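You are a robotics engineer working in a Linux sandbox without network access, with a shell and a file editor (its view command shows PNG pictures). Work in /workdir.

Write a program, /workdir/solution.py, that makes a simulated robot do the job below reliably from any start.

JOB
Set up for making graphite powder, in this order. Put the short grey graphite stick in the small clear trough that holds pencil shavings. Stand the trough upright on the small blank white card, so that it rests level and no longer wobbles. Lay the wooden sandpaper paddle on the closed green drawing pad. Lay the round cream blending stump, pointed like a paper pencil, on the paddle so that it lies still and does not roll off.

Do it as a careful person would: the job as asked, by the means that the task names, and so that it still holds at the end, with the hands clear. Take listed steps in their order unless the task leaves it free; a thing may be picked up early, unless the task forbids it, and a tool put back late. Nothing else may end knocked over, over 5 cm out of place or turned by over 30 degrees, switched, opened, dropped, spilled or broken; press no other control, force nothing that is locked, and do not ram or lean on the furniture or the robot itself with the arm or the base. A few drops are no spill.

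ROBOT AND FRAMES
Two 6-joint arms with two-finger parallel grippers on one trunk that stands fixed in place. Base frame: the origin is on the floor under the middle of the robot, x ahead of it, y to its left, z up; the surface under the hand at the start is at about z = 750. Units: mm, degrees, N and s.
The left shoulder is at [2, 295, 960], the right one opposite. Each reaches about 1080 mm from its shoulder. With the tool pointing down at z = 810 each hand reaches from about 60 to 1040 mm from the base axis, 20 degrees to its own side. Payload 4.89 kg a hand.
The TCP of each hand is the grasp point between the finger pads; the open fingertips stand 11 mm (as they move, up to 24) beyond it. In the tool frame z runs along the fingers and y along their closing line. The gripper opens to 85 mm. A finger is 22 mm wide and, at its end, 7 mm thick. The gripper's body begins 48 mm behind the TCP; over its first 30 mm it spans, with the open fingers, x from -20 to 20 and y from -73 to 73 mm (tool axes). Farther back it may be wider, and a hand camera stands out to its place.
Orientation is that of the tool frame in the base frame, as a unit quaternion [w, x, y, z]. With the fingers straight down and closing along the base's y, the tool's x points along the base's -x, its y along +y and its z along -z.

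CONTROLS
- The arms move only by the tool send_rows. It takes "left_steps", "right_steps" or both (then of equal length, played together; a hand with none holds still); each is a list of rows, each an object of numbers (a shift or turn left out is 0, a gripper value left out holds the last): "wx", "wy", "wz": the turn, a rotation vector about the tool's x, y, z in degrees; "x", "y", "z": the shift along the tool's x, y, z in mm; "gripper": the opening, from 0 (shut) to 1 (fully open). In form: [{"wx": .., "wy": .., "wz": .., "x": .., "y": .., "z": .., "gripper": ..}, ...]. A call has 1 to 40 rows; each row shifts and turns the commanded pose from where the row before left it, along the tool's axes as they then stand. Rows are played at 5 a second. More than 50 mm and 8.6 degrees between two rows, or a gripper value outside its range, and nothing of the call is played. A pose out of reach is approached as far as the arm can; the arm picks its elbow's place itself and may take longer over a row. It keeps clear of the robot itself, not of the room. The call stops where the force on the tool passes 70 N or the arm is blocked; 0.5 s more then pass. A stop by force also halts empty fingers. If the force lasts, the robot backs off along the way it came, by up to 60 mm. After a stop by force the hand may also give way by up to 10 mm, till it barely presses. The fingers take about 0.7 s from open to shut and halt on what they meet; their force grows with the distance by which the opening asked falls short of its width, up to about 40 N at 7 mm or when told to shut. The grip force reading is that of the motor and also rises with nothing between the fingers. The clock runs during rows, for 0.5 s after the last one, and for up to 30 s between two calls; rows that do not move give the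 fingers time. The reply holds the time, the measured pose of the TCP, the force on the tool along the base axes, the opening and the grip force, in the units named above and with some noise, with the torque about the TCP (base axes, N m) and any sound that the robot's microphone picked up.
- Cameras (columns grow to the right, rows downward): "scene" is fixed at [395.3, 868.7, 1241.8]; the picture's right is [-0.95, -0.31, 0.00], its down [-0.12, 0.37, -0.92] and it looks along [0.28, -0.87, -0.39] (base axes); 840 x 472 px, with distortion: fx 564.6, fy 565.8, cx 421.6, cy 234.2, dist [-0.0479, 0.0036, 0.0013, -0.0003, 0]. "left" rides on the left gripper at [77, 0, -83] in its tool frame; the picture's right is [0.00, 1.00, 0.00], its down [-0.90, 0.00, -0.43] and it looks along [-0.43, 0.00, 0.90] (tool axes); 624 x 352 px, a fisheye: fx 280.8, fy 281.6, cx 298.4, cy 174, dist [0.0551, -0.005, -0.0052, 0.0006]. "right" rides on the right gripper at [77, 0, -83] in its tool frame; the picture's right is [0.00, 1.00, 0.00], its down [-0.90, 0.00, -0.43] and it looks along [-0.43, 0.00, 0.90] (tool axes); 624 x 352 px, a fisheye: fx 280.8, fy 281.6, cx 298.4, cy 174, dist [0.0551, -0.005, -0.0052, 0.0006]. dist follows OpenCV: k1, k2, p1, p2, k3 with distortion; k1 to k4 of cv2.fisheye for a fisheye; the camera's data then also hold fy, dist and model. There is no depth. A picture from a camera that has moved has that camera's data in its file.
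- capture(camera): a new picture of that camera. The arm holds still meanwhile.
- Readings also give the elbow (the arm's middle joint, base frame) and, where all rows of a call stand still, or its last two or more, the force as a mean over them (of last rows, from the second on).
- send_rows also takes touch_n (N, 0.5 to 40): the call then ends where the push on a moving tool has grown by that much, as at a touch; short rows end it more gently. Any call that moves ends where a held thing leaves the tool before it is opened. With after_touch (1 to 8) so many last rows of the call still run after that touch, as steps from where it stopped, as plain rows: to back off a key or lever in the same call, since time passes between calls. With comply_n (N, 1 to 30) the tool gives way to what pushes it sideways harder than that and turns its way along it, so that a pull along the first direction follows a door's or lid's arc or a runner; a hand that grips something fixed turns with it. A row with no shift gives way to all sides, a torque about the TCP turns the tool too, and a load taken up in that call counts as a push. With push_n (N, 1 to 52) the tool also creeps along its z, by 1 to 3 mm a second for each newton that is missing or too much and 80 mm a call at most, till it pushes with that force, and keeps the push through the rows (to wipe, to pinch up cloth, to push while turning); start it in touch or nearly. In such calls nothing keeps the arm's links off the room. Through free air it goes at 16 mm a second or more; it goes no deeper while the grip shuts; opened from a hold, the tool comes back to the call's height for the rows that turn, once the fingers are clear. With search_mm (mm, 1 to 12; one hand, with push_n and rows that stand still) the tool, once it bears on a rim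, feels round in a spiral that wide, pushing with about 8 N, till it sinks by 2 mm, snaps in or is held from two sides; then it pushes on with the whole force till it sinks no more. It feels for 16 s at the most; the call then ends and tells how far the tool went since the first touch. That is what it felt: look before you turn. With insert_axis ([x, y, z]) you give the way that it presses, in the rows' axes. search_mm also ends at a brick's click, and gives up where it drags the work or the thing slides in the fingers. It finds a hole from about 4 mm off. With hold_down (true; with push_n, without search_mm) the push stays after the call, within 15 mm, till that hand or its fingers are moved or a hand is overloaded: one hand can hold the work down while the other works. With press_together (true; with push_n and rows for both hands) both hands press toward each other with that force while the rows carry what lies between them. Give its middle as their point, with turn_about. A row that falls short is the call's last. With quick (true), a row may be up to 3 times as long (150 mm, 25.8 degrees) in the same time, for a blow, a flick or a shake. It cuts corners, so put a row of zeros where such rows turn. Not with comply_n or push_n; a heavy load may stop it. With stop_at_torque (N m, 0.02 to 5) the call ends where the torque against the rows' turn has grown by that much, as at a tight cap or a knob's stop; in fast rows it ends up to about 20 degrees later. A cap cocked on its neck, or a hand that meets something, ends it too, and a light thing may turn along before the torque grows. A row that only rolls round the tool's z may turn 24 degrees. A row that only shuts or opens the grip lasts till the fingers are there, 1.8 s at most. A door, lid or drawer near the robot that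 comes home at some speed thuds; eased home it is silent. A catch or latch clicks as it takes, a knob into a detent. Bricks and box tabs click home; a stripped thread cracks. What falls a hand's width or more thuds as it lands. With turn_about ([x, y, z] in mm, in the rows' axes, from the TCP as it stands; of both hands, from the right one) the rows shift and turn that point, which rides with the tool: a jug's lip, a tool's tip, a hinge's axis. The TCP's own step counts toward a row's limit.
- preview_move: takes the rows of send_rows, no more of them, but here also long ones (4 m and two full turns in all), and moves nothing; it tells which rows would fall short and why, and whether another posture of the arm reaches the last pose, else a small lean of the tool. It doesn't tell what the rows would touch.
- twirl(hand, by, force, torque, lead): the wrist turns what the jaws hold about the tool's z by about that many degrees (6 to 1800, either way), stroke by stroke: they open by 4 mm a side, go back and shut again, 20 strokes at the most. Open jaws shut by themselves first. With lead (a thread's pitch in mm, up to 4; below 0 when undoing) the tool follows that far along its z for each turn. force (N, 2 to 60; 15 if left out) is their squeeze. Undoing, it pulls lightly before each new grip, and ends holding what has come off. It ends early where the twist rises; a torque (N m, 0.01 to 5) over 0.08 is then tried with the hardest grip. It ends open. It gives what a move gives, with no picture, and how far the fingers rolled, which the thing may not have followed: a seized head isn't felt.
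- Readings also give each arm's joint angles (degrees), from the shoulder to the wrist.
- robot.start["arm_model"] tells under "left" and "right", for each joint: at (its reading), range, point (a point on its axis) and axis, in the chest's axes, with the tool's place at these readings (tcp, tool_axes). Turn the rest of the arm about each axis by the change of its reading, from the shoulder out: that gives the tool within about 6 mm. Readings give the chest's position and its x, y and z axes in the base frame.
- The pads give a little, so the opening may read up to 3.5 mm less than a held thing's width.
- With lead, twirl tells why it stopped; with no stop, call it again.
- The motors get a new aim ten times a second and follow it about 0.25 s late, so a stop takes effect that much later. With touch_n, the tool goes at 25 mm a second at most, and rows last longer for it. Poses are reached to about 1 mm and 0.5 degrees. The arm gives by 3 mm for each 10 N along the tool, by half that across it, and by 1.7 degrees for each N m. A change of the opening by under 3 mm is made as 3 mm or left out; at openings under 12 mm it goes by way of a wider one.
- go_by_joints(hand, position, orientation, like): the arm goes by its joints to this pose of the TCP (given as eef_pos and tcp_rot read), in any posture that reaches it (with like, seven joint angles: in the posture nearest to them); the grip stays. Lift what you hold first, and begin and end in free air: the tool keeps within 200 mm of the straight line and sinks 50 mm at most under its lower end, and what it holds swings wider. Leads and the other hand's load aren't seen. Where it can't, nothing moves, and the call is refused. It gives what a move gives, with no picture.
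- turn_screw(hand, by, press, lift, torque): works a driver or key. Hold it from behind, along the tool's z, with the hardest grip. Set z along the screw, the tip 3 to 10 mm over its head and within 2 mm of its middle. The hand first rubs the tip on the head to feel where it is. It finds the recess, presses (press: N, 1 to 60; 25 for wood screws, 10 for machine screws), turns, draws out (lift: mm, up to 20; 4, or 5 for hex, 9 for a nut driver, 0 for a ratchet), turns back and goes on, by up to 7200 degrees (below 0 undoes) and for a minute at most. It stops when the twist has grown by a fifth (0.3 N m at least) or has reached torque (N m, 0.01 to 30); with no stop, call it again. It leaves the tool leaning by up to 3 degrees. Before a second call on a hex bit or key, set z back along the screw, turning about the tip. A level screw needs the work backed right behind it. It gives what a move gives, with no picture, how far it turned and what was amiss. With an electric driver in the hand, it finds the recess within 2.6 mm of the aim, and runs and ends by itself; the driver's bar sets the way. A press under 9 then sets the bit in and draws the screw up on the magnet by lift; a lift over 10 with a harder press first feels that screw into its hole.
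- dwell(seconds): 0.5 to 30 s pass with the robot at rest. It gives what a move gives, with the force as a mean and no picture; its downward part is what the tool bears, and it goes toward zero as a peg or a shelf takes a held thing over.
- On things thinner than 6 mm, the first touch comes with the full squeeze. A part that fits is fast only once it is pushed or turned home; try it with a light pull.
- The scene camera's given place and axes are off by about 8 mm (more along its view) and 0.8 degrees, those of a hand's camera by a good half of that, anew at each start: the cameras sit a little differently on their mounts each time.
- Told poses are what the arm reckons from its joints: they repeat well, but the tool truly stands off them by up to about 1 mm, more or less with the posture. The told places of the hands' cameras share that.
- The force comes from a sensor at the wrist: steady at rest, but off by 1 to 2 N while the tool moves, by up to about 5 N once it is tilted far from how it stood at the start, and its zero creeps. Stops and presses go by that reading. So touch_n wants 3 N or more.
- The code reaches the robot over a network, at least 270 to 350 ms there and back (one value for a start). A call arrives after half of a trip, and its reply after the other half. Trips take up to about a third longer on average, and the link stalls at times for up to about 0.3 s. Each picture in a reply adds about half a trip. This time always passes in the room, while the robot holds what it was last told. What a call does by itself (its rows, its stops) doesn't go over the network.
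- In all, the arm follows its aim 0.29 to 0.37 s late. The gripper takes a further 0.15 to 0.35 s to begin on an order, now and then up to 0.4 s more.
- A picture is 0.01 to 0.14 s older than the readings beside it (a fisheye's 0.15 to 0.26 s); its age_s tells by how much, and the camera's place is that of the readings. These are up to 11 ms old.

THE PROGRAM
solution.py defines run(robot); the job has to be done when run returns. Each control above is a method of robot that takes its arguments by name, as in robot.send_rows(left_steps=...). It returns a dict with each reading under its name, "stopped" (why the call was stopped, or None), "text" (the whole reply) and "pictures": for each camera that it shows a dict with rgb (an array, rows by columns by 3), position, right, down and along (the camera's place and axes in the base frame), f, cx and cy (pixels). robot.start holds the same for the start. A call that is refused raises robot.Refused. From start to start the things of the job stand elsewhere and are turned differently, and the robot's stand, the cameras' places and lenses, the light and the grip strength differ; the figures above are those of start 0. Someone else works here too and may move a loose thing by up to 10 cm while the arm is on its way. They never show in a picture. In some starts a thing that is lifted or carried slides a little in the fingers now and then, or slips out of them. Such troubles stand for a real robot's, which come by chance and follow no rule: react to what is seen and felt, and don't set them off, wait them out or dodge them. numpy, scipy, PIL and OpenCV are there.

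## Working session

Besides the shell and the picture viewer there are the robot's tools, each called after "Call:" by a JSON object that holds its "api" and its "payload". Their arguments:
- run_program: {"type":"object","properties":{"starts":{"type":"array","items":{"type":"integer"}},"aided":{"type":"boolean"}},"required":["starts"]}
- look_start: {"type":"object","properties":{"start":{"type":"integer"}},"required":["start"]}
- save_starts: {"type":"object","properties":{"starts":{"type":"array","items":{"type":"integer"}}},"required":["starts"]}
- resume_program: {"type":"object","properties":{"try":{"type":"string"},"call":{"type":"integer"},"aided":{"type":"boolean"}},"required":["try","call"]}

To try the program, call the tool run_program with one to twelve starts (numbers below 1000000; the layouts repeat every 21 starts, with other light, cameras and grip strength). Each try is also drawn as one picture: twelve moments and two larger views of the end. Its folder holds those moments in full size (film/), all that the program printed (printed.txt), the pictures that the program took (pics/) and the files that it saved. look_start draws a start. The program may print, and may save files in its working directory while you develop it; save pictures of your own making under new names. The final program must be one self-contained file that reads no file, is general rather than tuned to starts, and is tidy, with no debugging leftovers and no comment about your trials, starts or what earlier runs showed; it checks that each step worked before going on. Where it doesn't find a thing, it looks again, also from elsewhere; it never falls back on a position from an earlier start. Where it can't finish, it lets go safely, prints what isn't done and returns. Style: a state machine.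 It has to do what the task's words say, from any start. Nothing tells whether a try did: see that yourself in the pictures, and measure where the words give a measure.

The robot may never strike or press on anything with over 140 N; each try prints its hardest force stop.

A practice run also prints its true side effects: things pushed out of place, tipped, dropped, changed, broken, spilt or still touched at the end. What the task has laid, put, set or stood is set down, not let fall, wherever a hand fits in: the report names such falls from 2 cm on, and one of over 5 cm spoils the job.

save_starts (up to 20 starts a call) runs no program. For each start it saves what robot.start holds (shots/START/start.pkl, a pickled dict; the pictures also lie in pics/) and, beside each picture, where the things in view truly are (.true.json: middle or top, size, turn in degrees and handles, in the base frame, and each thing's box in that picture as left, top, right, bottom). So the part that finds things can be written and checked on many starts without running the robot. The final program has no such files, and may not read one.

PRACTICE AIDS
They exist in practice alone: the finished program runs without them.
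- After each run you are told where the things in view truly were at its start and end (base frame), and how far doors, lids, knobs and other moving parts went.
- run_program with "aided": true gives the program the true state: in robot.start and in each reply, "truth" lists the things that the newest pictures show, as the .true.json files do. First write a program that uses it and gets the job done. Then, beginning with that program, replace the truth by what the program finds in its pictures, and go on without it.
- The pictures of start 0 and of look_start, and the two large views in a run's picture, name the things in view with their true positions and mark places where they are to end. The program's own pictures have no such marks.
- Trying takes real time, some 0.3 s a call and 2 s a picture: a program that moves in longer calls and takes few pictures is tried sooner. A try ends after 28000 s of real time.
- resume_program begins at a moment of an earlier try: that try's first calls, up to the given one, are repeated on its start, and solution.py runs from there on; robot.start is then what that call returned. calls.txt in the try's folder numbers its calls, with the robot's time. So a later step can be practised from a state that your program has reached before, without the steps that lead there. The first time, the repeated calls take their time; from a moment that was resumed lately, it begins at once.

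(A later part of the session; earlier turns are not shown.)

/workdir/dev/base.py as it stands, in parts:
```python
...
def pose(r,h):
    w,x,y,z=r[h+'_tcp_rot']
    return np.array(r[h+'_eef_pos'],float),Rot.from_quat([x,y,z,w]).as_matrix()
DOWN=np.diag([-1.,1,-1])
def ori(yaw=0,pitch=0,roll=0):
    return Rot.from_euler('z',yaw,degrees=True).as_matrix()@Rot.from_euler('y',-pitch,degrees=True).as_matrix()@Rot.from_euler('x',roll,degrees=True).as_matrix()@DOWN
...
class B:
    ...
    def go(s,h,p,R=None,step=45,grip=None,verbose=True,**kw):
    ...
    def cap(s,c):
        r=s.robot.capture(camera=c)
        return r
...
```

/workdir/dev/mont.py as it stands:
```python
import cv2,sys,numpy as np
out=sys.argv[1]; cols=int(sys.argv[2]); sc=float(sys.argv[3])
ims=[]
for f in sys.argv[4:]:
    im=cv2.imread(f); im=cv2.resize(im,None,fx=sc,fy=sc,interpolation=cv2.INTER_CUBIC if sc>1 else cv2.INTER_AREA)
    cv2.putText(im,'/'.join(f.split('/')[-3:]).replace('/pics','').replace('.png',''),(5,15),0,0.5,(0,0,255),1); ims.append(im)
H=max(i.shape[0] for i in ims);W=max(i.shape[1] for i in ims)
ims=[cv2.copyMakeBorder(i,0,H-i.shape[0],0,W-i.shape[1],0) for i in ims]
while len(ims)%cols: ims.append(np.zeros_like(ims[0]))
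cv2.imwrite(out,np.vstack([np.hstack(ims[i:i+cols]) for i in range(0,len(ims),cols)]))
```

View /workdir/view/a.png

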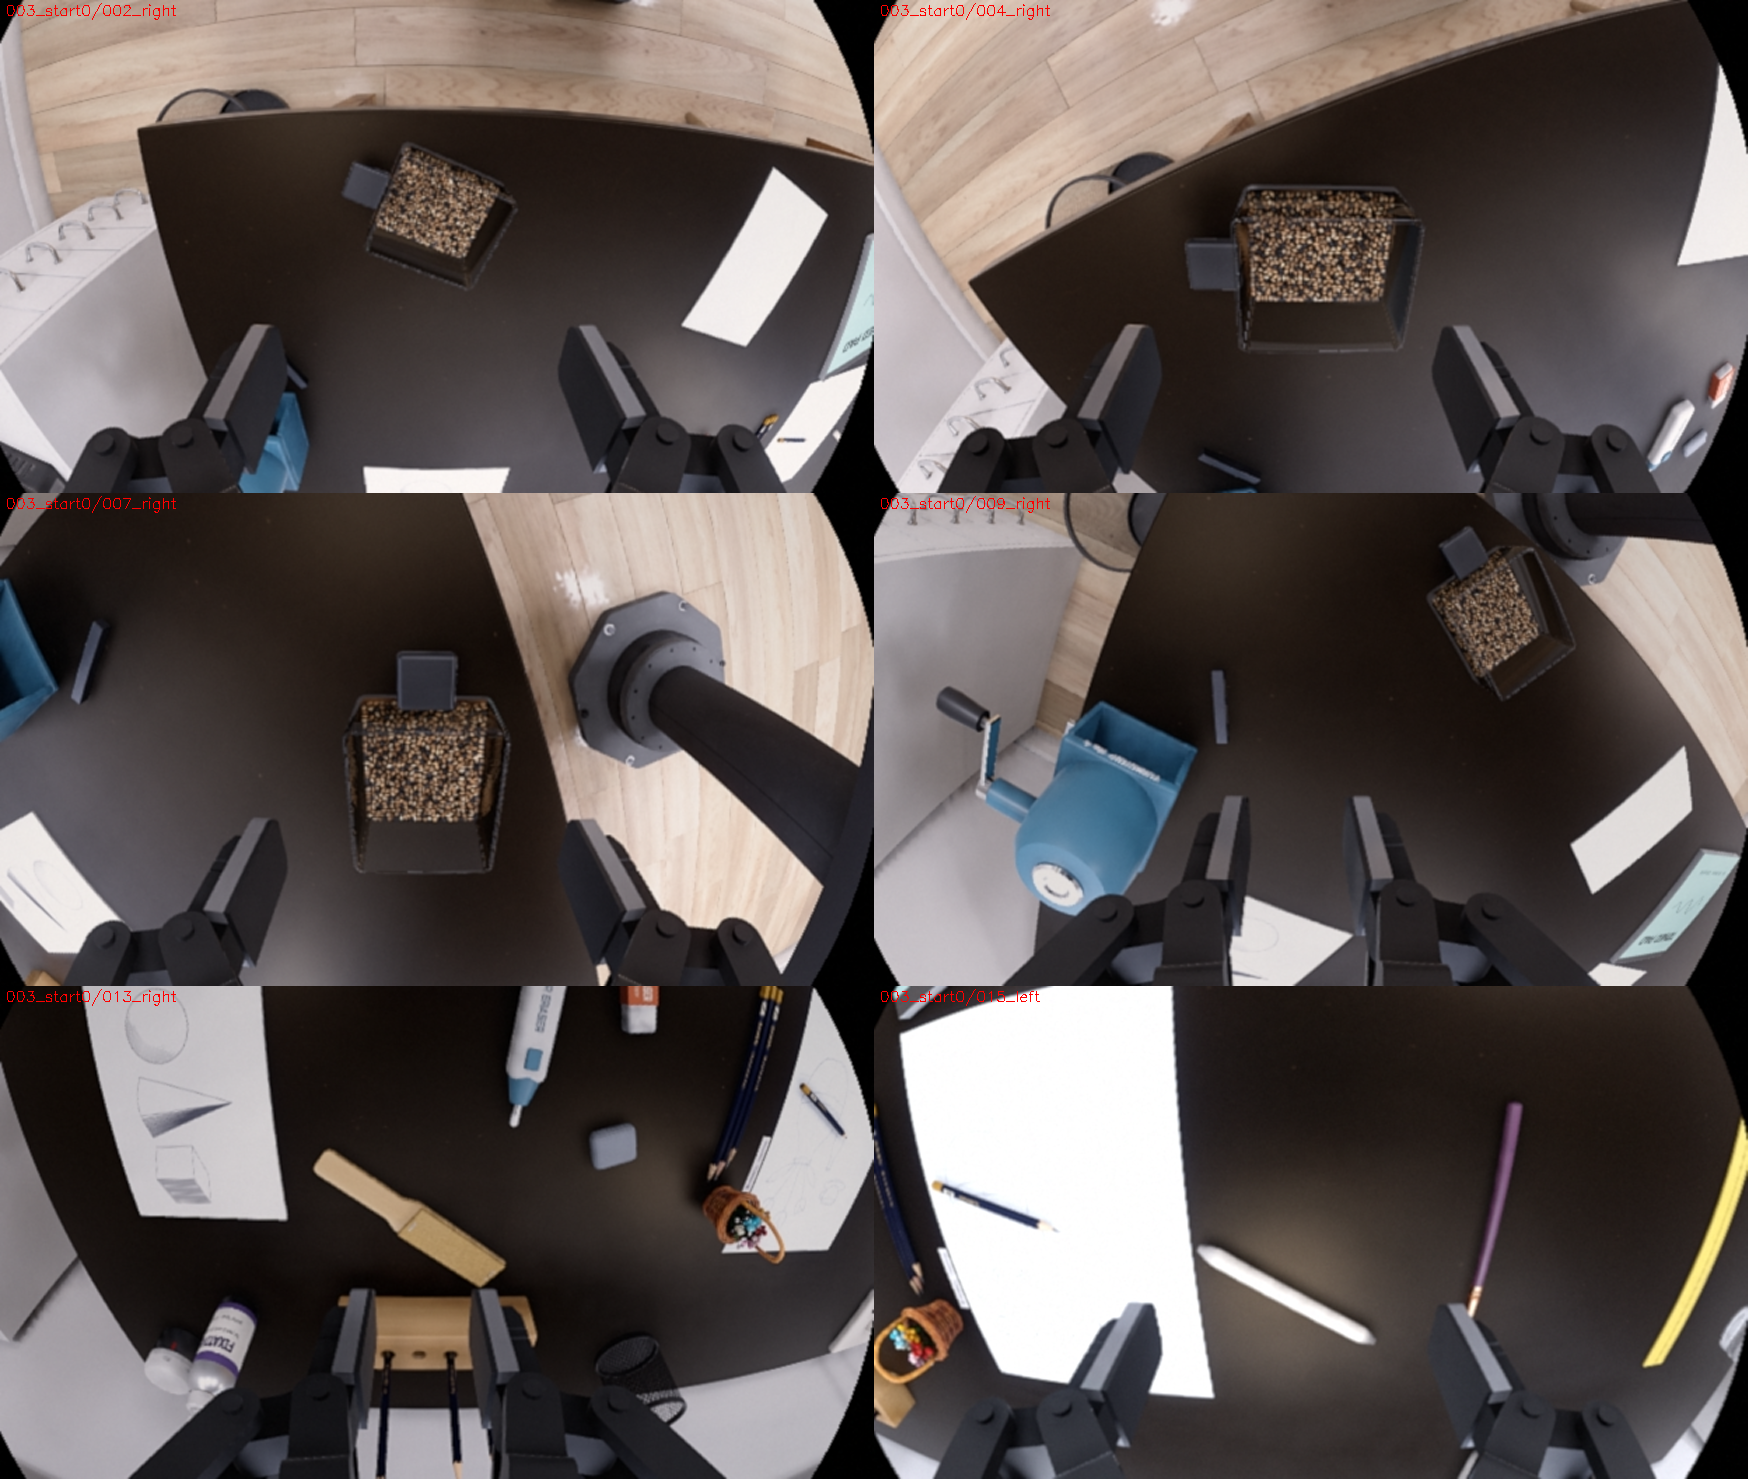

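```bash
cd /workdir; cat > dev/cam.py <<'E'
import numpy as np, json, cv2
def load(f):
    d=json.load(open(f[:-4]+'.json')); d['rgb']=cv2.imread(f)[:,:,::-1].copy(); return d
def proj(p,X):
    R=np.array([p['right'],p['down'],p['along']]); c=(np.asarray(X,float)-p['position'])@R.T
    k=p['dist']
    if p['model']=='fisheye':
        r=np.hypot(c[...,0],c[...,1])+1e-9; t=np.arctan2(r,c[...,2]); t2=t*t
        s=t*(1+t2*(k[0]+t2*(k[1]+t2*(k[2]+t2*k[3]))))/r
        x,y=c[...,0]*s,c[...,1]*s
    else:
        a,b=c[...,0]/c[...,2],c[...,1]/c[...,2]; r2=a*a+b*b; s=1+r2*(k[0]+r2*(k[1]+r2*k[4]))
        x=a*s+2*k[2]*a*b+k[3]*(r2+2*a*a); y=b*s+k[2]*(r2+2*b*b)+2*k[3]*a*b
    return np.stack([x*p['f']+p['cx'],y*p['fy']+p['cy']],-1)
def ray(p,uv):
    K=np.array([[p['f'],0,p['cx']],[0,p['fy'],p['cy']],[0,0,1.]]); uv=np.array(uv,float).reshape(-1,1,2)
    n=cv2.fisheye.undistortPoints(uv,K,np.array(p['dist'])) if p['model']=='fisheye' else cv2.undistortPoints(uv,K,np.array(p['dist']))
    n=n.reshape(-1,2); d=np.c_[n,np.ones(len(n))]@np.array([p['right'],p['down'],p['along']])
    return d/np.linalg.norm(d,axis=1,keepdims=True)
def tri(obs):
    A=np.zeros((3,3));b=np.zeros(3)
    for o,d in obs:
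        M=np.eye(3)-np.outer(d,d);A+=M;b+=M@o
    return np.linalg.solve(A,b)
E
python3 - <<'E'
import json,pickle,sys
import numpy as np
for s in range(21):
    T={}
    for c in ['scene','left','right']:
        for t in json.load(open(f'/workdir/shots/{s}/pics/000_{c}.true.json'))['things']:
            T.setdefault(t['name'],t)
    d=pickle.load(open(f'/workdir/shots/{s}/start.pkl','rb'))
    from scipy.spatial.transform import Rotation as Rot
    o=[]
    for h in ['left','right']:
        w,x,y,z=d[h+'_tcp_rot'];R=Rot.from_quat([x,y,z,w]).as_matrix();p=d['pictures'][h]
        o.append((R.T@(p['position']-d[h+'_eef_pos'])).round(0).tolist()+(R.T@p['along']).round(2).tolist()+[p['f'],p['cx'],p['cy']])
    print(s,[(T[n].get('pivot') or T[n]['centre'],T[n].get('axis') or T[n].get('yaw')) if n in T else None for n in ['sharpener crank','block eraser']],o[1], o[0]==o[1])
E
```

```text
0 [([700.0, -614.0, 830.0], [0.0, 1.0, 0.0]), ([800.0, -75.0, 756.0], 10.0)] [77.0, -1.0, -83.0, -0.43, 0.0, 0.9, 280.8, 298.4, 174.0] False
1 [([650.0, -664.0, 830.0], [0.0, 1.0, 0.0]), ([750.0, -125.0, 756.0], 10.0)] [77.0, -0.0, -83.0, -0.43, -0.0, 0.9, 280.8, 298.4, 174.0] False
2 [([700.0, -664.0, 830.0], [0.0, 1.0, 0.0]), ([800.0, -125.0, 756.0], 10.0)] [77.0, -0.0, -83.0, -0.43, 0.0, 0.9, 280.8, 298.4, 174.0] False
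3 [([700.0, -664.0, 830.0], [0.0, 1.0, 0.0]), None] [77.0, -0.0, -84.0, -0.43, -0.0, 0.9, 280.8, 298.4, 174.0] False
4 [None, None] [77.0, -0.0, -83.0, -0.43, 0.0, 0.9, 280.8, 298.4, 174.0] False
5 [([650.0, -664.0, 830.0], [0.0, 1.0, 0.0]), ([750.0, -125.0, 756.0], 10.0)] [77.0, -0.0, -83.0, -0.43, -0.0, 0.9, 280.8, 298.4, 174.0] False
6 [([650.0, -614.0, 830.0], [0.0, 1.0, 0.0]), None] [77.0, -0.0, -83.0, -0.43, 0.0, 0.9, 280.8, 298.4, 174.0] False
7 [([650.0, -664.0, 830.0], [0.0, 1.0, 0.0]), ([750.0, -125.0, 756.0], 10.0)] [77.0, -0.0, -83.0, -0.43, 0.0, 0.9, 280.8, 298.4, 174.0] False
8 [([650.0, -614.0, 830.0], [0.0, 1.0, 0.0]), ([750.0, -75.0, 756.0], 10.0)] [77.0, -0.0, -84.0, -0.43, 0.0, 0.9, 280.8, 298.4, 174.0] False
9 [([700.0, -614.0, 830.0], [0.0, 1.0, 0.0]), ([800.0, -75.0, 756.0], 10.0)] [77.0, -1.0, -83.0, -0.43, -0.0, 0.9, 280.8, 298.4, 174.0] False
10 [([650.0, -614.0, 830.0], [0.0, 1.0, 0.0]), ([750.0, -75.0, 756.0], 10.0)] [77.0, -0.0, -83.0, -0.43, -0.0, 0.9, 280.8, 298.4, 174.0] False
11 [([650.0, -664.0, 830.0], [0.0, 1.0, 0.0]), ([750.0, -125.0, 756.0], 10.0)] [77.0, -1.0, -83.0, -0.43, 0.0, 0.9, 280.8, 298.4, 174.0] False
12 [None, ([800.0, -75.0, 756.0], 10.0)] [77.0, -1.0, -83.0, -0.43, 0.0, 0.9, 280.8, 298.4, 174.0] False
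13 [([700.0, -614.0, 830.0], [0.0, 1.0, 0.0]), ([800.0, -75.0, 756.0], 10.0)] [77.0, -0.0, -83.0, -0.43, -0.0, 0.9, 280.8, 298.4, 174.0] False
14 [([700.0, -564.0, 830.0], [0.0, 1.0, 0.0]), None] [77.0, -0.0, -83.0, -0.43, 0.0, 0.9, 280.8, 298.4, 174.0] False
15 [([650.0, -664.0, 830.0], [0.0, 1.0, 0.0]), ([750.0, -125.0, 756.0], 10.0)] [77.0, -0.0, -83.0, -0.43, 0.0, 0.9, 280.8, 298.4, 174.0] False
16 [([750.0, -664.0, 830.0], [0.0, 1.0, 0.0]), None] [77.0, -0.0, -84.0, -0.43, -0.0, 0.9, 280.8, 298.4, 174.0] False
17 [None, ([800.0, -125.0, 756.0], 10.0)] [77.0, -0.0, -83.0, -0.43, 0.0, 0.9, 280.8, 298.4, 174.0] False
18 [([650.0, -614.0, 830.0], [0.0, 1.0, 0.0]), None] [76.0, -0.0, -83.0, -0.43, 0.0, 0.9, 280.8, 298.4, 174.0] False
19 [([700.0, -614.0, 830.0], [0.0, 1.0, 0.0]), ([800.0, -75.0, 756.0], 10.0)] [77.0, 0.0, -83.0, -0.43, -0.0, 0.9, 280.8, 298.4, 174.0] False
20 [([750.0, -664.0, 830.0], [0.0, 1.0, 0.0]), None] [77.0, -1.0, -83.0, -0.43, 0.0, 0.9, 280.8, 298.4, 174.0] False
```

```bash
cd /workdir; cat dev/base.py > solution.py; cat >> solution.py <<'E'
def run(robot):
    b=B(robot)
    # lamp and tall things
    b.go('left',[600,400,1100],ori(20,50)); b.cap('left')
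    b.go('left',[600,600,1100],ori(0,50)); b.cap('left')
    b.go('left',[600,100,1000],ori(-30,40)); b.cap('left')
    # gripper seen from the other hand
    b.go('left',[560,20,1000],ori(-90,65))
    b.go('right',[560,-170,1000],ori(90),grip=1); b.cap('left'); print(b.r['text'])
    b.go('right',[560,-170,1000],ori(90),grip=0.08); b.go('right',[560,-170,1000]); b.cap('left'); print(b.r['text'])
    b.go('right',[560,-220,920],ori(90)); b.cap('left'); print(b.r['text'])
    b.go('right',[560,-220,920],ori(0)); b.cap('left'); print(b.r['text'])
E
```

```text
(no output)
```

Call:
{"api": "run_program", "payload": {"starts": [0]}}

```text
start 0: the program ran to its end; ended at 27 s after 16 calls; force stops 0; side effects: none; picture: runs/004_start0/film.png
truly, at the start (base frame, mm): graphite stick middle [629.0, -515.0, 753.0], turned 119.0 degrees; shavings tray middle [493.0, -411.0, 769.0], turned -23.0 degrees; small mount board middle [546.0, -117.0, 751.0], turned -19.0 degrees; sandpaper lead pointer middle [988.0, -219.0, 754.0], turned 52.0 degrees; drawing pad middle [597.0, 159.0, 755.0], turned -75.0 degrees; blending stump middle [920.0, 376.0, 755.0], turned 57.0 degrees; block eraser middle [800.0, -75.0, 756.0], turned 10.0 degrees; drawing pencil middle [848.0, 54.0, 753.0], turned -1.0 degrees; drawing pencil middle [853.0, 46.0, 753.0], turned -1.0 degrees; drawing pencil middle [855.0, 39.0, 753.0], turned -1.0 degrees; drawing pencil middle [857.0, 170.0, 754.0], turned 71.0 degrees; battery eraser middle [834.0, -144.0, 759.0], turned -6.0 degrees; sharpener crank middle [675.0, -626.0, 830.0], turned to 90.0 degrees (shut 0.0, open 360.0)
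truly, at the end (base frame, mm): graphite stick middle [629.0, -515.0, 753.0], turned 119.0 degrees; shavings tray middle [493.0, -411.0, 769.0], turned -23.0 degrees; small mount board middle [546.0, -117.0, 751.0], turned -19.0 degrees; sandpaper lead pointer middle [988.0, -219.0, 754.0], turned 52.0 degrees; drawing pad middle [597.0, 159.0, 755.0], turned -75.0 degrees; blending stump middle [920.0, 376.0, 755.0], turned 57.0 degrees; battery eraser middle [834.0, -144.0, 759.0], turned -6.0 degrees; block eraser middle [800.0, -75.0, 756.0], turned 10.0 degrees; eraser button middle [854.0, -146.0, 769.0], slid to -0.0 (shut 0.0, open 2.0); drawing pencil middle [848.0, 54.0, 753.0], turned -1.0 degrees; eraser nib middle [895.0, -151.0, 759.0], turned to -0.0 degrees (shut 0.0, open 360.0); drawing pencil middle [853.0, 46.0, 753.0], turned -1.0 degrees; drawing pencil middle [855.0, 39.0, 753.0], turned -1.0 degrees; shading study middle [880.0, -395.0, 751.0], turned -2.0 degrees; drawing pencil middle [857.0, 170.0, 754.0], turned 71.0 degrees; kneaded eraser middle [915.0, -70.0, 756.0]
truly, parts that move: sharpener crank turns from 0 (shut) to 360 (open) degrees: 90 at the start, 90 to 90 on the way, 90 at the end; eraser button slides from 0 (shut) to 2 (open) mm: -0 at the start, -0 to -0 on the way, -0 at the end; eraser nib turns from 0 (shut) to 360 (open) degrees: -0 at the start, -0 to -0 on the way, -0 at the end
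: [0.381, 0.596, 0.595, -0.381]
left_wrist_force: [-0.1, 2.0, -0.8]
left_wrist_torque: [-0.22, -0.06, 0.03]
left_opening: 85.2
left_grasp_force: 0.1
left_joint angles: [5.3, 19.3, 0.0, 116.0, 146.4, 25.3, -77.9]
left_elbow: [199.0, 399.9, 1361.1]
right_eef_pos: [560.0, -170.0, 1000.3]
right_tcp_rot: [0.001, -0.706, 0.708, 0.003]
right_wrist_force: [-0.2, 0.0, -0.1]
right_wrist_torque: [0.01, -0.04, -0.01]
right_opening: 5.6
right_grasp_force: 0.1
right_joint angles: [12.5, 10.2, 0.0, 100.1, 110.1, 89.7, -77.3]
right_elbow: [131.9, -397.1, 1378.1]
right joints allow a turn about the tool's z of: [250.0, -90.0]
chest position: [0.1, -0.2, 960.1]
chest axes: [[1.0, 0.0, 0.0], [0.0, 1.0, 0.0], [0.0, 0.0, 1.0]]
go right [ 560. -220.  920.] err [0.4 0.  0.3] [-0.16  0.   -0.16] stop None [] t 22.4 F [-0.2, 1.8, 0.7] open 6.0 0.0 real 1.5
t: 22.4
left_eef_pos: [559.2, 19.8, 999.8]
left_tcp_rot: [0.381, 0.596, 0.595, -0.381]
left_wrist_force: [0.2, 2.2, -1.2]
left_wrist_torque: [-0.27, -0.05, 0.0]
left_opening: 85.2
left_grasp_force: 0.1
left_joint angles: [5.3, 19.3, 0.0, 116.0, 146.4, 25.3, -77.9]
left_elbow: [199.0, 399.9, 1361.1]
right_eef_pos: [560.4, -220.0, 920.3]
right_tcp_rot: [-0.001, -0.706, 0.708, -0.001]
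right_wrist_force: [-0.2, 1.8, 0.7]
right_wrist_torque: [-0.24, -0.02, 0.01]
right_opening: 6.0
right_grasp_force: 0.0
right_joint angles: [7.4, 12.6, 0.0, 110.2, 122.7, 90.1, -82.4]
right_elbow: [150.8, -401.0, 1375.0]
right joints allow a turn about the tool's z of: [250.0, -90.0]
chest position: [0.1, -0.2, 960.1]
chest axes: [[1.0, 0.0, 0.0], [0.0, 1.0, 0.0], [0.0, 0.0, 1.0]]
go right [ 560. -220.  920.] err [0.3 0.3 0.2] [0.   0.   0.34] stop None [] t 26.2 F [-0.3, 1.8, -0.3] open 6.0 0.1 real 3.2
t: 26.2
left_eef_pos: [559.2, 19.8, 999.8]
left_tcp_rot: [0.381, 0.596, 0.595, -0.381]
left_wrist_force: [-0.1, 2.0, -1.1]
left_wrist_torque: [-0.25, -0.06, 0.03]
left_opening: 85.2
left_grasp_force: 0.1
left_joint angles: [5.3, 19.3, 0.0, 116.0, 146.4, 25.3, -77.9]
left_elbow: [199.0, 399.9, 1361.1]
right_eef_pos: [560.3, -219.7, 920.2]
right_tcp_rot: [0.0, -0.003, 1.0, 0.0]
right_wrist_force: [-0.3, 1.8, -0.3]
right_wrist_torque: [-0.24, -0.03, 0.02]
right_opening: 6.0
right_grasp_force: 0.1
right_joint angles: [7.4, 12.6, 0.0, 110.2, 122.8, 90.0, 7.0]
right_elbow: [150.8, -401.0, 1375.0]
right joints allow a turn about the tool's z of: [160.0, -180.0]
chest position: [0.1, -0.2, 960.1]
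chest axes: [[1.0, 0.0, 0.0], [0.0, 1.0, 0.0], [0.0, 0.0, 1.0]]
```

```bash
cd /workdir; P=runs/004_start0/pics; ls $P | grep png; python3 dev/mont.py view/a.png 2 1.4 $(ls $P/*.png | grep -v 000_)
```

```text
000_left.png
000_right.png
000_scene.png
002_left.png
005_left.png
007_left.png
011_left.png
015_left.png
017_left.png
020_left.png
```

View /workdir/view/a.png

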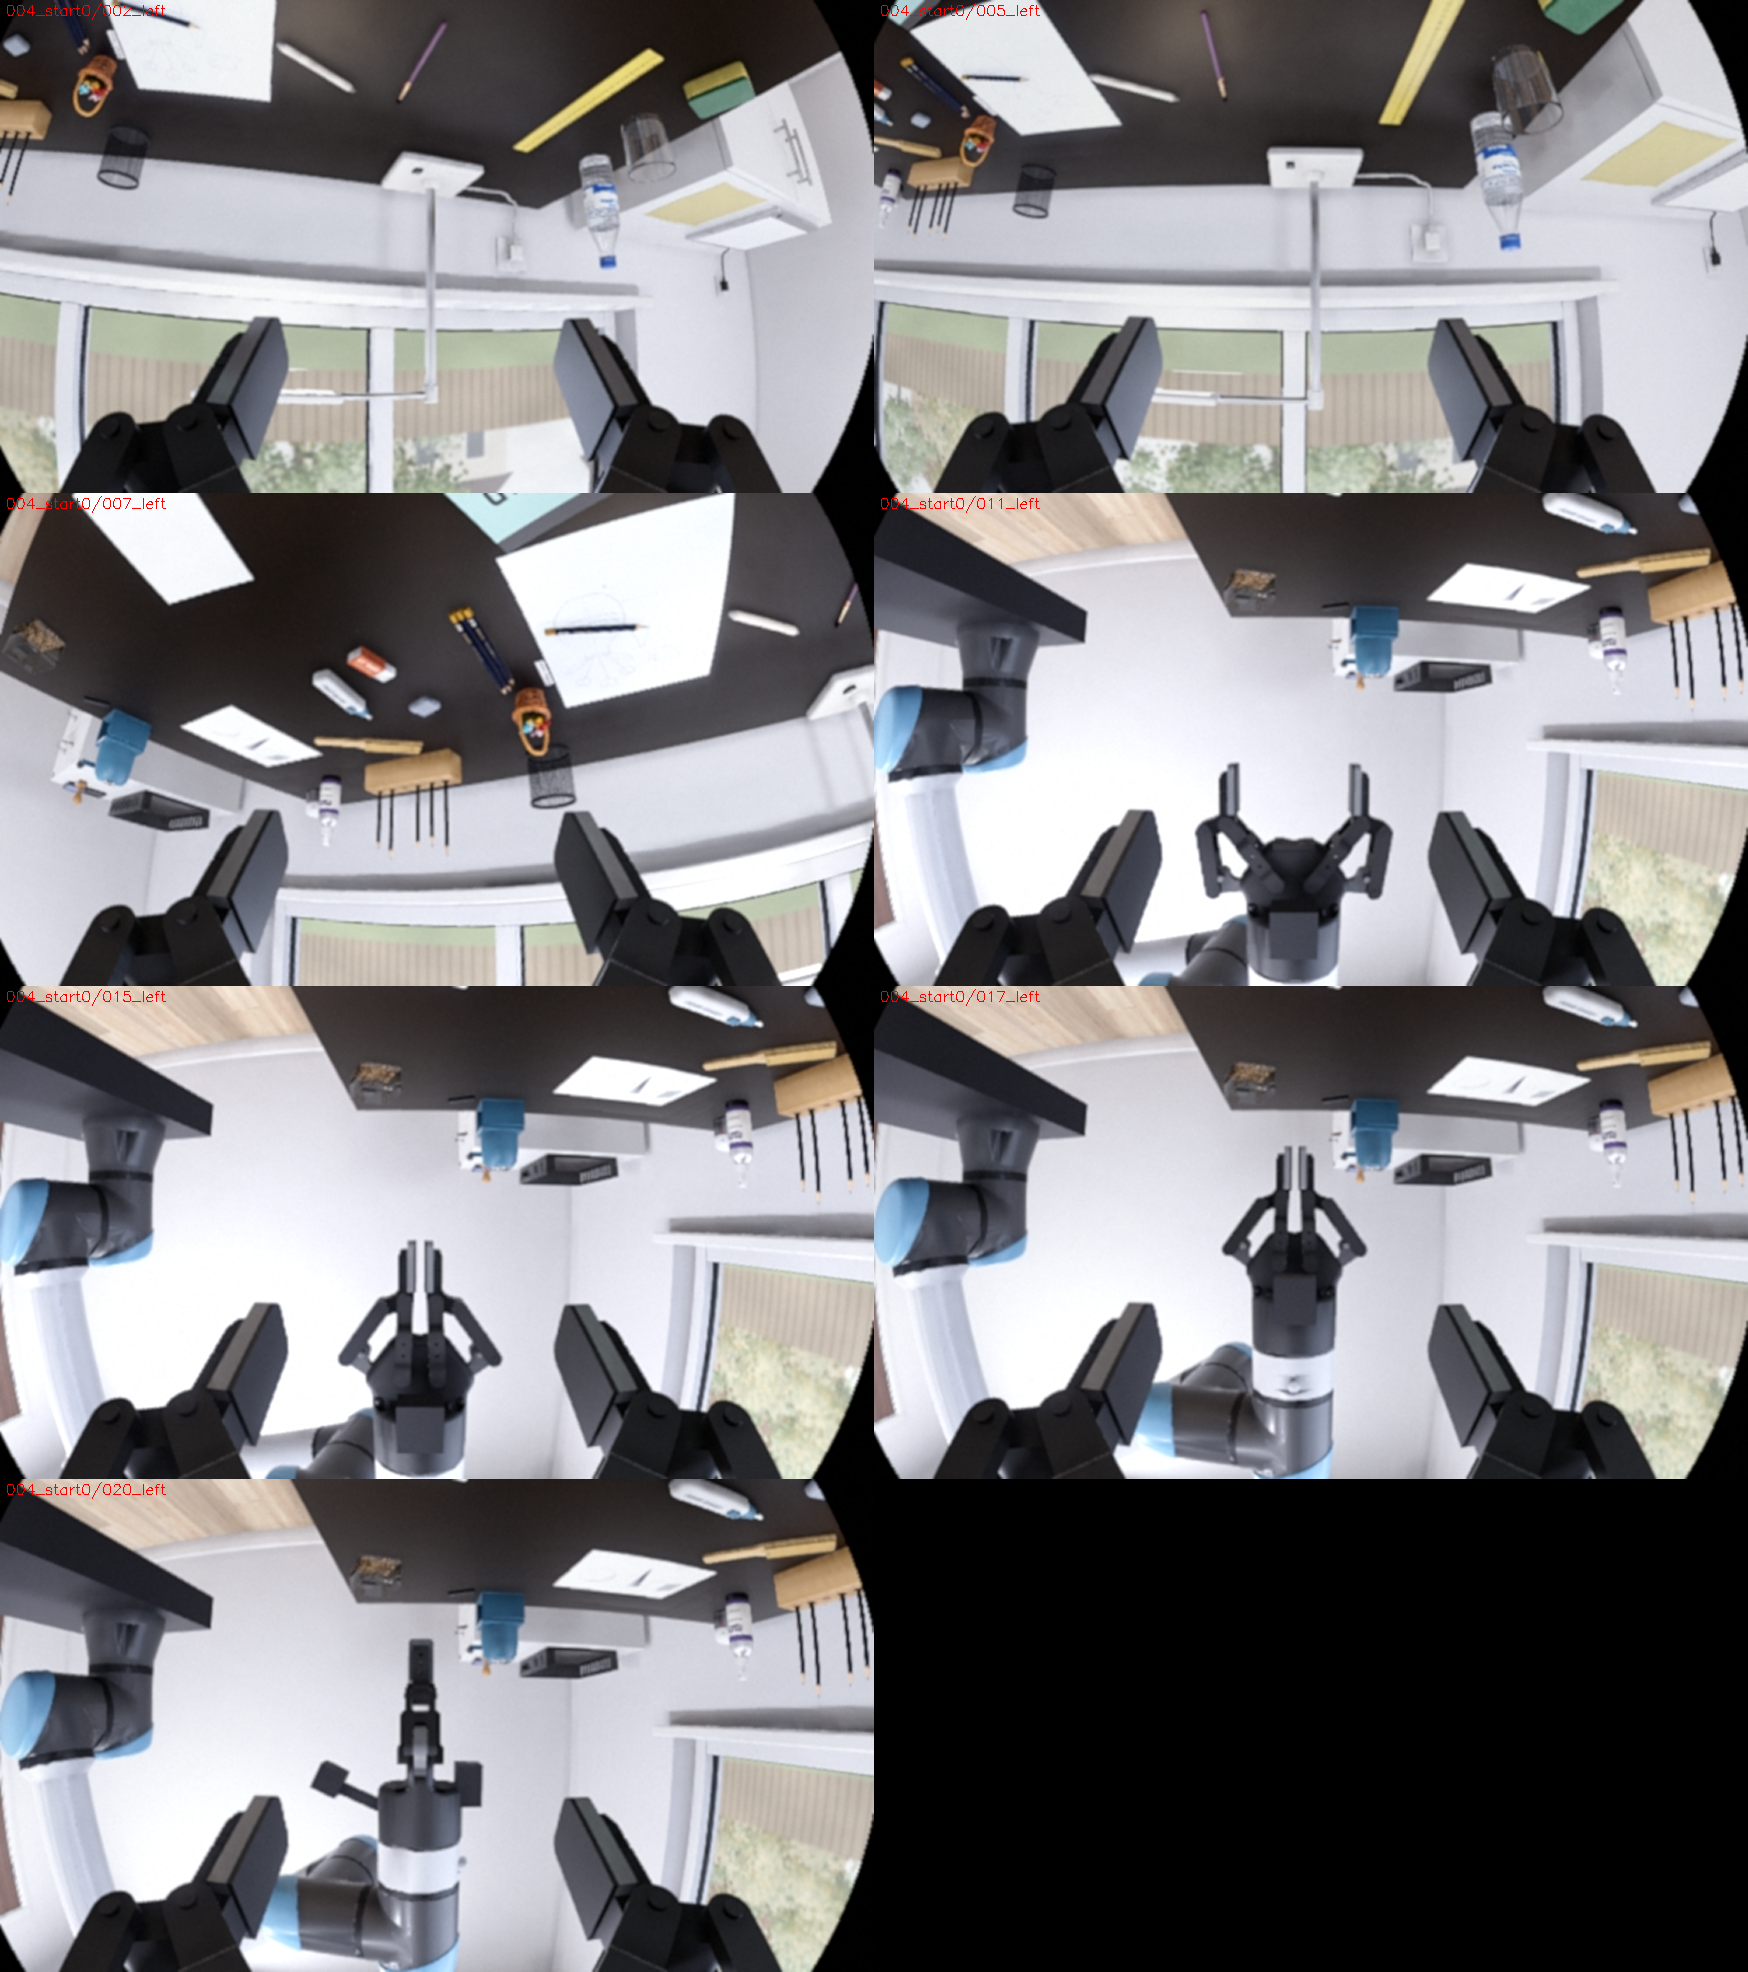

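```bash
cd /workdir; python3 - <<'E'
import sys; sys.path.insert(0,'dev')
from cam import *
P='runs/004_start0/pics/'
outs=[]
for f,tcp in [('011',[560,-170,1000]),('015',[560,-170,1000]),('020',[560,-220,920])]:
    p=load(P+f+'_left.png')
    s=2.5
    xs=np.arange(-120,120,1/s); zs=np.arange(220,-40,-1/s)
    X,Z=np.meshgrid(xs,zs)
    uv=proj(p,np.stack([X+tcp[0],0*X+tcp[1],Z+tcp[2]],-1)).astype(np.float32)
    im=cv2.remap(p['rgb'][:,:,::-1],uv[...,0],uv[...,1],cv2.INTER_CUBIC)
    im=(255*(im/255.)**0.6).astype(np.uint8)
    for v in range(-120,121,20):
        cv2.line(im,(int((v+120)*s),0),(int((v+120)*s),im.shape[0]),(0,0,255) if v==0 else (0,200,0),1); cv2.putText(im,str(v),(int((v+120)*s),12),0,0.4,(255,0,0))
    for v in range(-40,221,20):
        cv2.line(im,(0,int((220-v)*s)),(im.shape[1],int((220-v)*s)),(0,0,255) if v==0 else (0,200,0),1); cv2.putText(im,str(v),(0,int((220-v)*s)),0,0.4,(255,0,0))
    outs.append(im)
cv2.imwrite('view/a.png',np.hstack(outs))
a=load(P+'002_left.png');b=load(P+'005_left.png');c=load(P+'007_left.png'); e=load(P+'011_left.png')
def T(*o): return tri([(np.array(p['position']),ray(p,np.array(uv)/1.4)[0]) for p,uv in o]).round()
print('post top',T((a,(431,395)),(b,(1316-874,400))))
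print('post foot',T((a,(431,188)),(b,(1314-874,182))))
print('head start',T((a,(340,397)),(b,(1216-874,399))))
print('bottle top',T((a,(608,262)),(b,(1510-874,243))))
print('basket top',T((a,(88,116)),(b,(975-874,166)),(c,(537,755-493))))
print('pencil top',T((c,(378,848-493)),(e,(1677-874,700-493))))
print('sharp top',T((c,(115,783-493)),(e,(1374-874,677-493))))
# lamp head tip from scene pictures
s0=load('shots/0/pics/000_scene.png'); s9=load('shots/9/pics/000_scene.png')
print('head tip',tri([(np.array(s0['position']),ray(s0,(52,38))[0]),(np.array(s9['position']),ray(s9,(1553-840,489-472))[0])]))
E
```

```text
post top [1184.  640. 1192.]
post foot [1182.  641.  790.]
head start [1168.  468. 1190.]
bottle top [996. 919. 960.]
basket top [967.  65. 834.]
pencil top [1004. -200.  927.]
sharp top [ 681. -455.  881.]
head tip [1184.54697236  214.34700737 1184.13529715]
```

View /workdir/view/a.png

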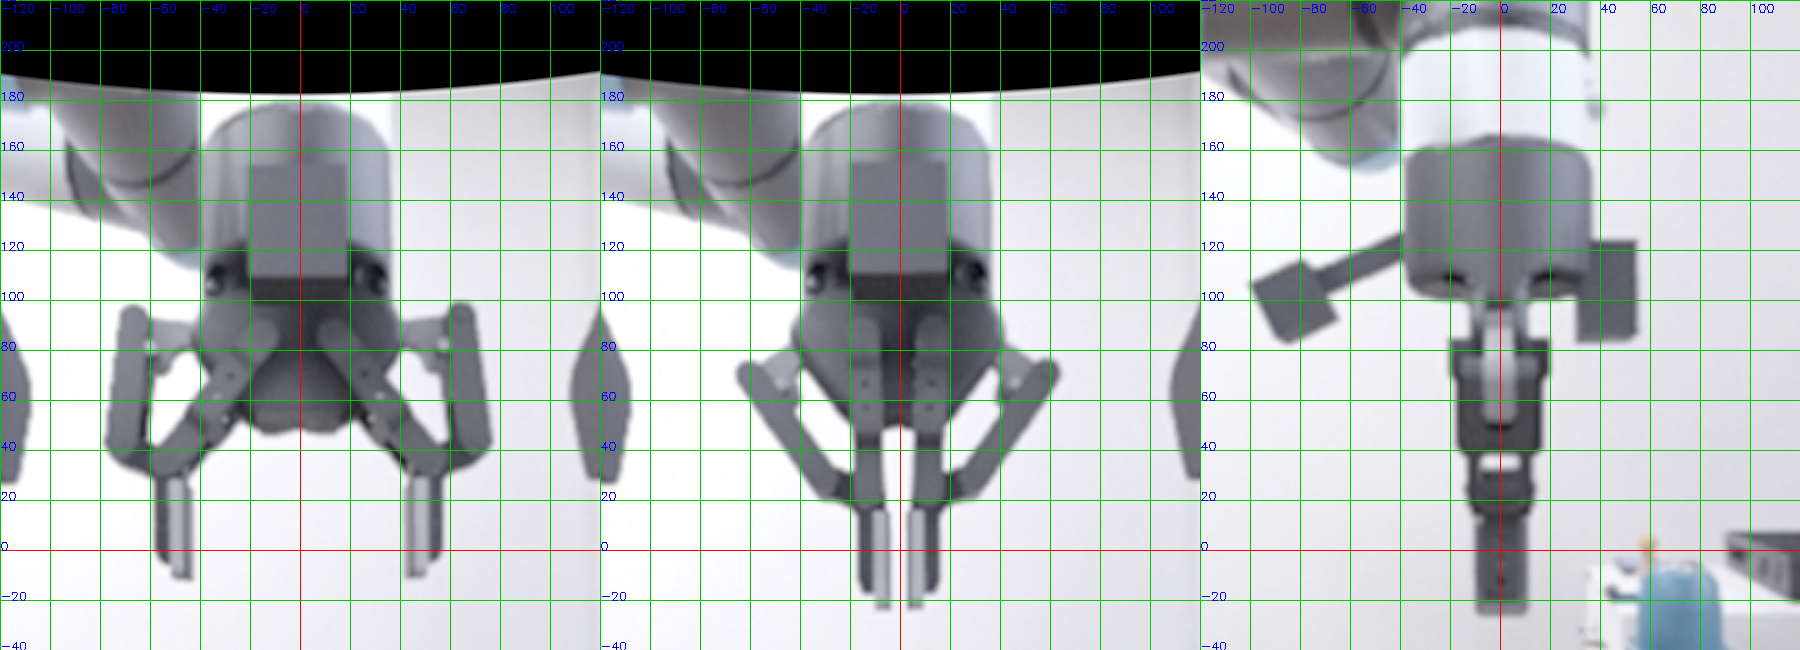

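```bash
cd /workdir; cat >> dev/base.py <<'E'
def ypr(R):
    y,p,r=Rot.from_matrix(R@DOWN).as_euler('ZYX',degrees=True)
    return np.array([y,-p,r])
def prows(r,h,goal,n=None,grip=None):
    p0,R0=pose(r,h); a0=np.r_[p0,ypr(R0)]; a1=np.array(goal,float)
    m=int(max(1,np.ceil(np.linalg.norm(a1[:3]-p0)/45),np.ceil(np.linalg.norm(a1[3:]-a0[3:])/8)))
    if n is None: return m
    out=[];p,R=p0,R0
    for i in range(1,n+1):
        a=a0+(a1-a0)*i/n; Rn=ori(*a[3:]); d=R.T@(a[:3]-p); w=Rot.from_matrix(R.T@Rn).as_rotvec(degrees=True)
        row=dict(zip(['x','y','z','wx','wy','wz'],map(float,[*d,*w])))
        if grip is not None: row['gripper']=grip
        out.append(row); p,R=a[:3],Rn
    return out
def mv(b,grip=None,**goals):
    n=max(prows(b.r,h,g) for h,g in goals.items())
    b.r=b.robot.send_rows(**{h+'_steps':prows(b.r,h,g,n,grip)+[{}] for h,g in goals.items()})
    for h,g in goals.items():
        p,R=pose(b.r,h); print(h,np.round(g,1),'err',(np.r_[p,ypr(R)]-g).round(1),b.r['stopped'],b.r[h+'_joint angles'])
E
cat dev/base.py > solution.py; cat >> solution.py <<'E'
def run(robot):
    b=B(robot); log=[]
    def cap(h,tag):
        r=b.cap(h); log.append(dict(tag=tag,hand=h,pic=r['pictures'][h],pose=pose(b.r,h),opening=b.r[h+'_opening'],truth=r.get('truth')))
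    for h in ['left','right','scene']:
        log.append(dict(tag='start',hand=h,pic=robot.start['pictures'][h],pose=pose(b.r,h) if h!='scene' else None,opening=85,truth=robot.start['truth']))
    for x,y,z,yaw,pitch in [(400,170,1020,0,-12),(560,500,1020,-75,0),(720,400,1020,0,15),(700,170,1020,75,0)]:
        mv(b,left=[x,y,z,yaw,pitch,0],right=[x,-y,z,-yaw,pitch,0])
        cap('left','survey');cap('right','survey')
    T={t['name']:t for l in log for t in l['truth']}
    mv(b,left=[500,450,1020,0,0,0],right=[500,-300,1020,0,0,0])
    def hover(h,name,axis,grip,z=850,pitch=0,back=0):
        t=T[name]; yaw=(t['yaw']+axis+90)%180-90; x,y=t['centre'][:2]
        if x>850: x-=110; pitch=15; yaw=0; z=880
        if name=='graphite stick' and np.hypot(x-680,y+590)<190: z=920
        mv(b,grip=grip,**{h:[x,y,960,yaw,pitch,0]}); mv(b,**{h:[x,y,z,yaw,pitch,0]}); cap(h,name); mv(b,**{h:[x,y,960,yaw,pitch,0]})
    hover('right','graphite stick',90,0.35)
    hover('right','shavings tray',90,1)
    hover('right','sandpaper lead pointer',0,0.7)
    mv(b,right=[500,-450,1020,0,0,0])
    hover('left','blending stump',0,0.4)
    pickle.dump(log,open('log.pkl','wb'))
E
```

```text
(no output)
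```

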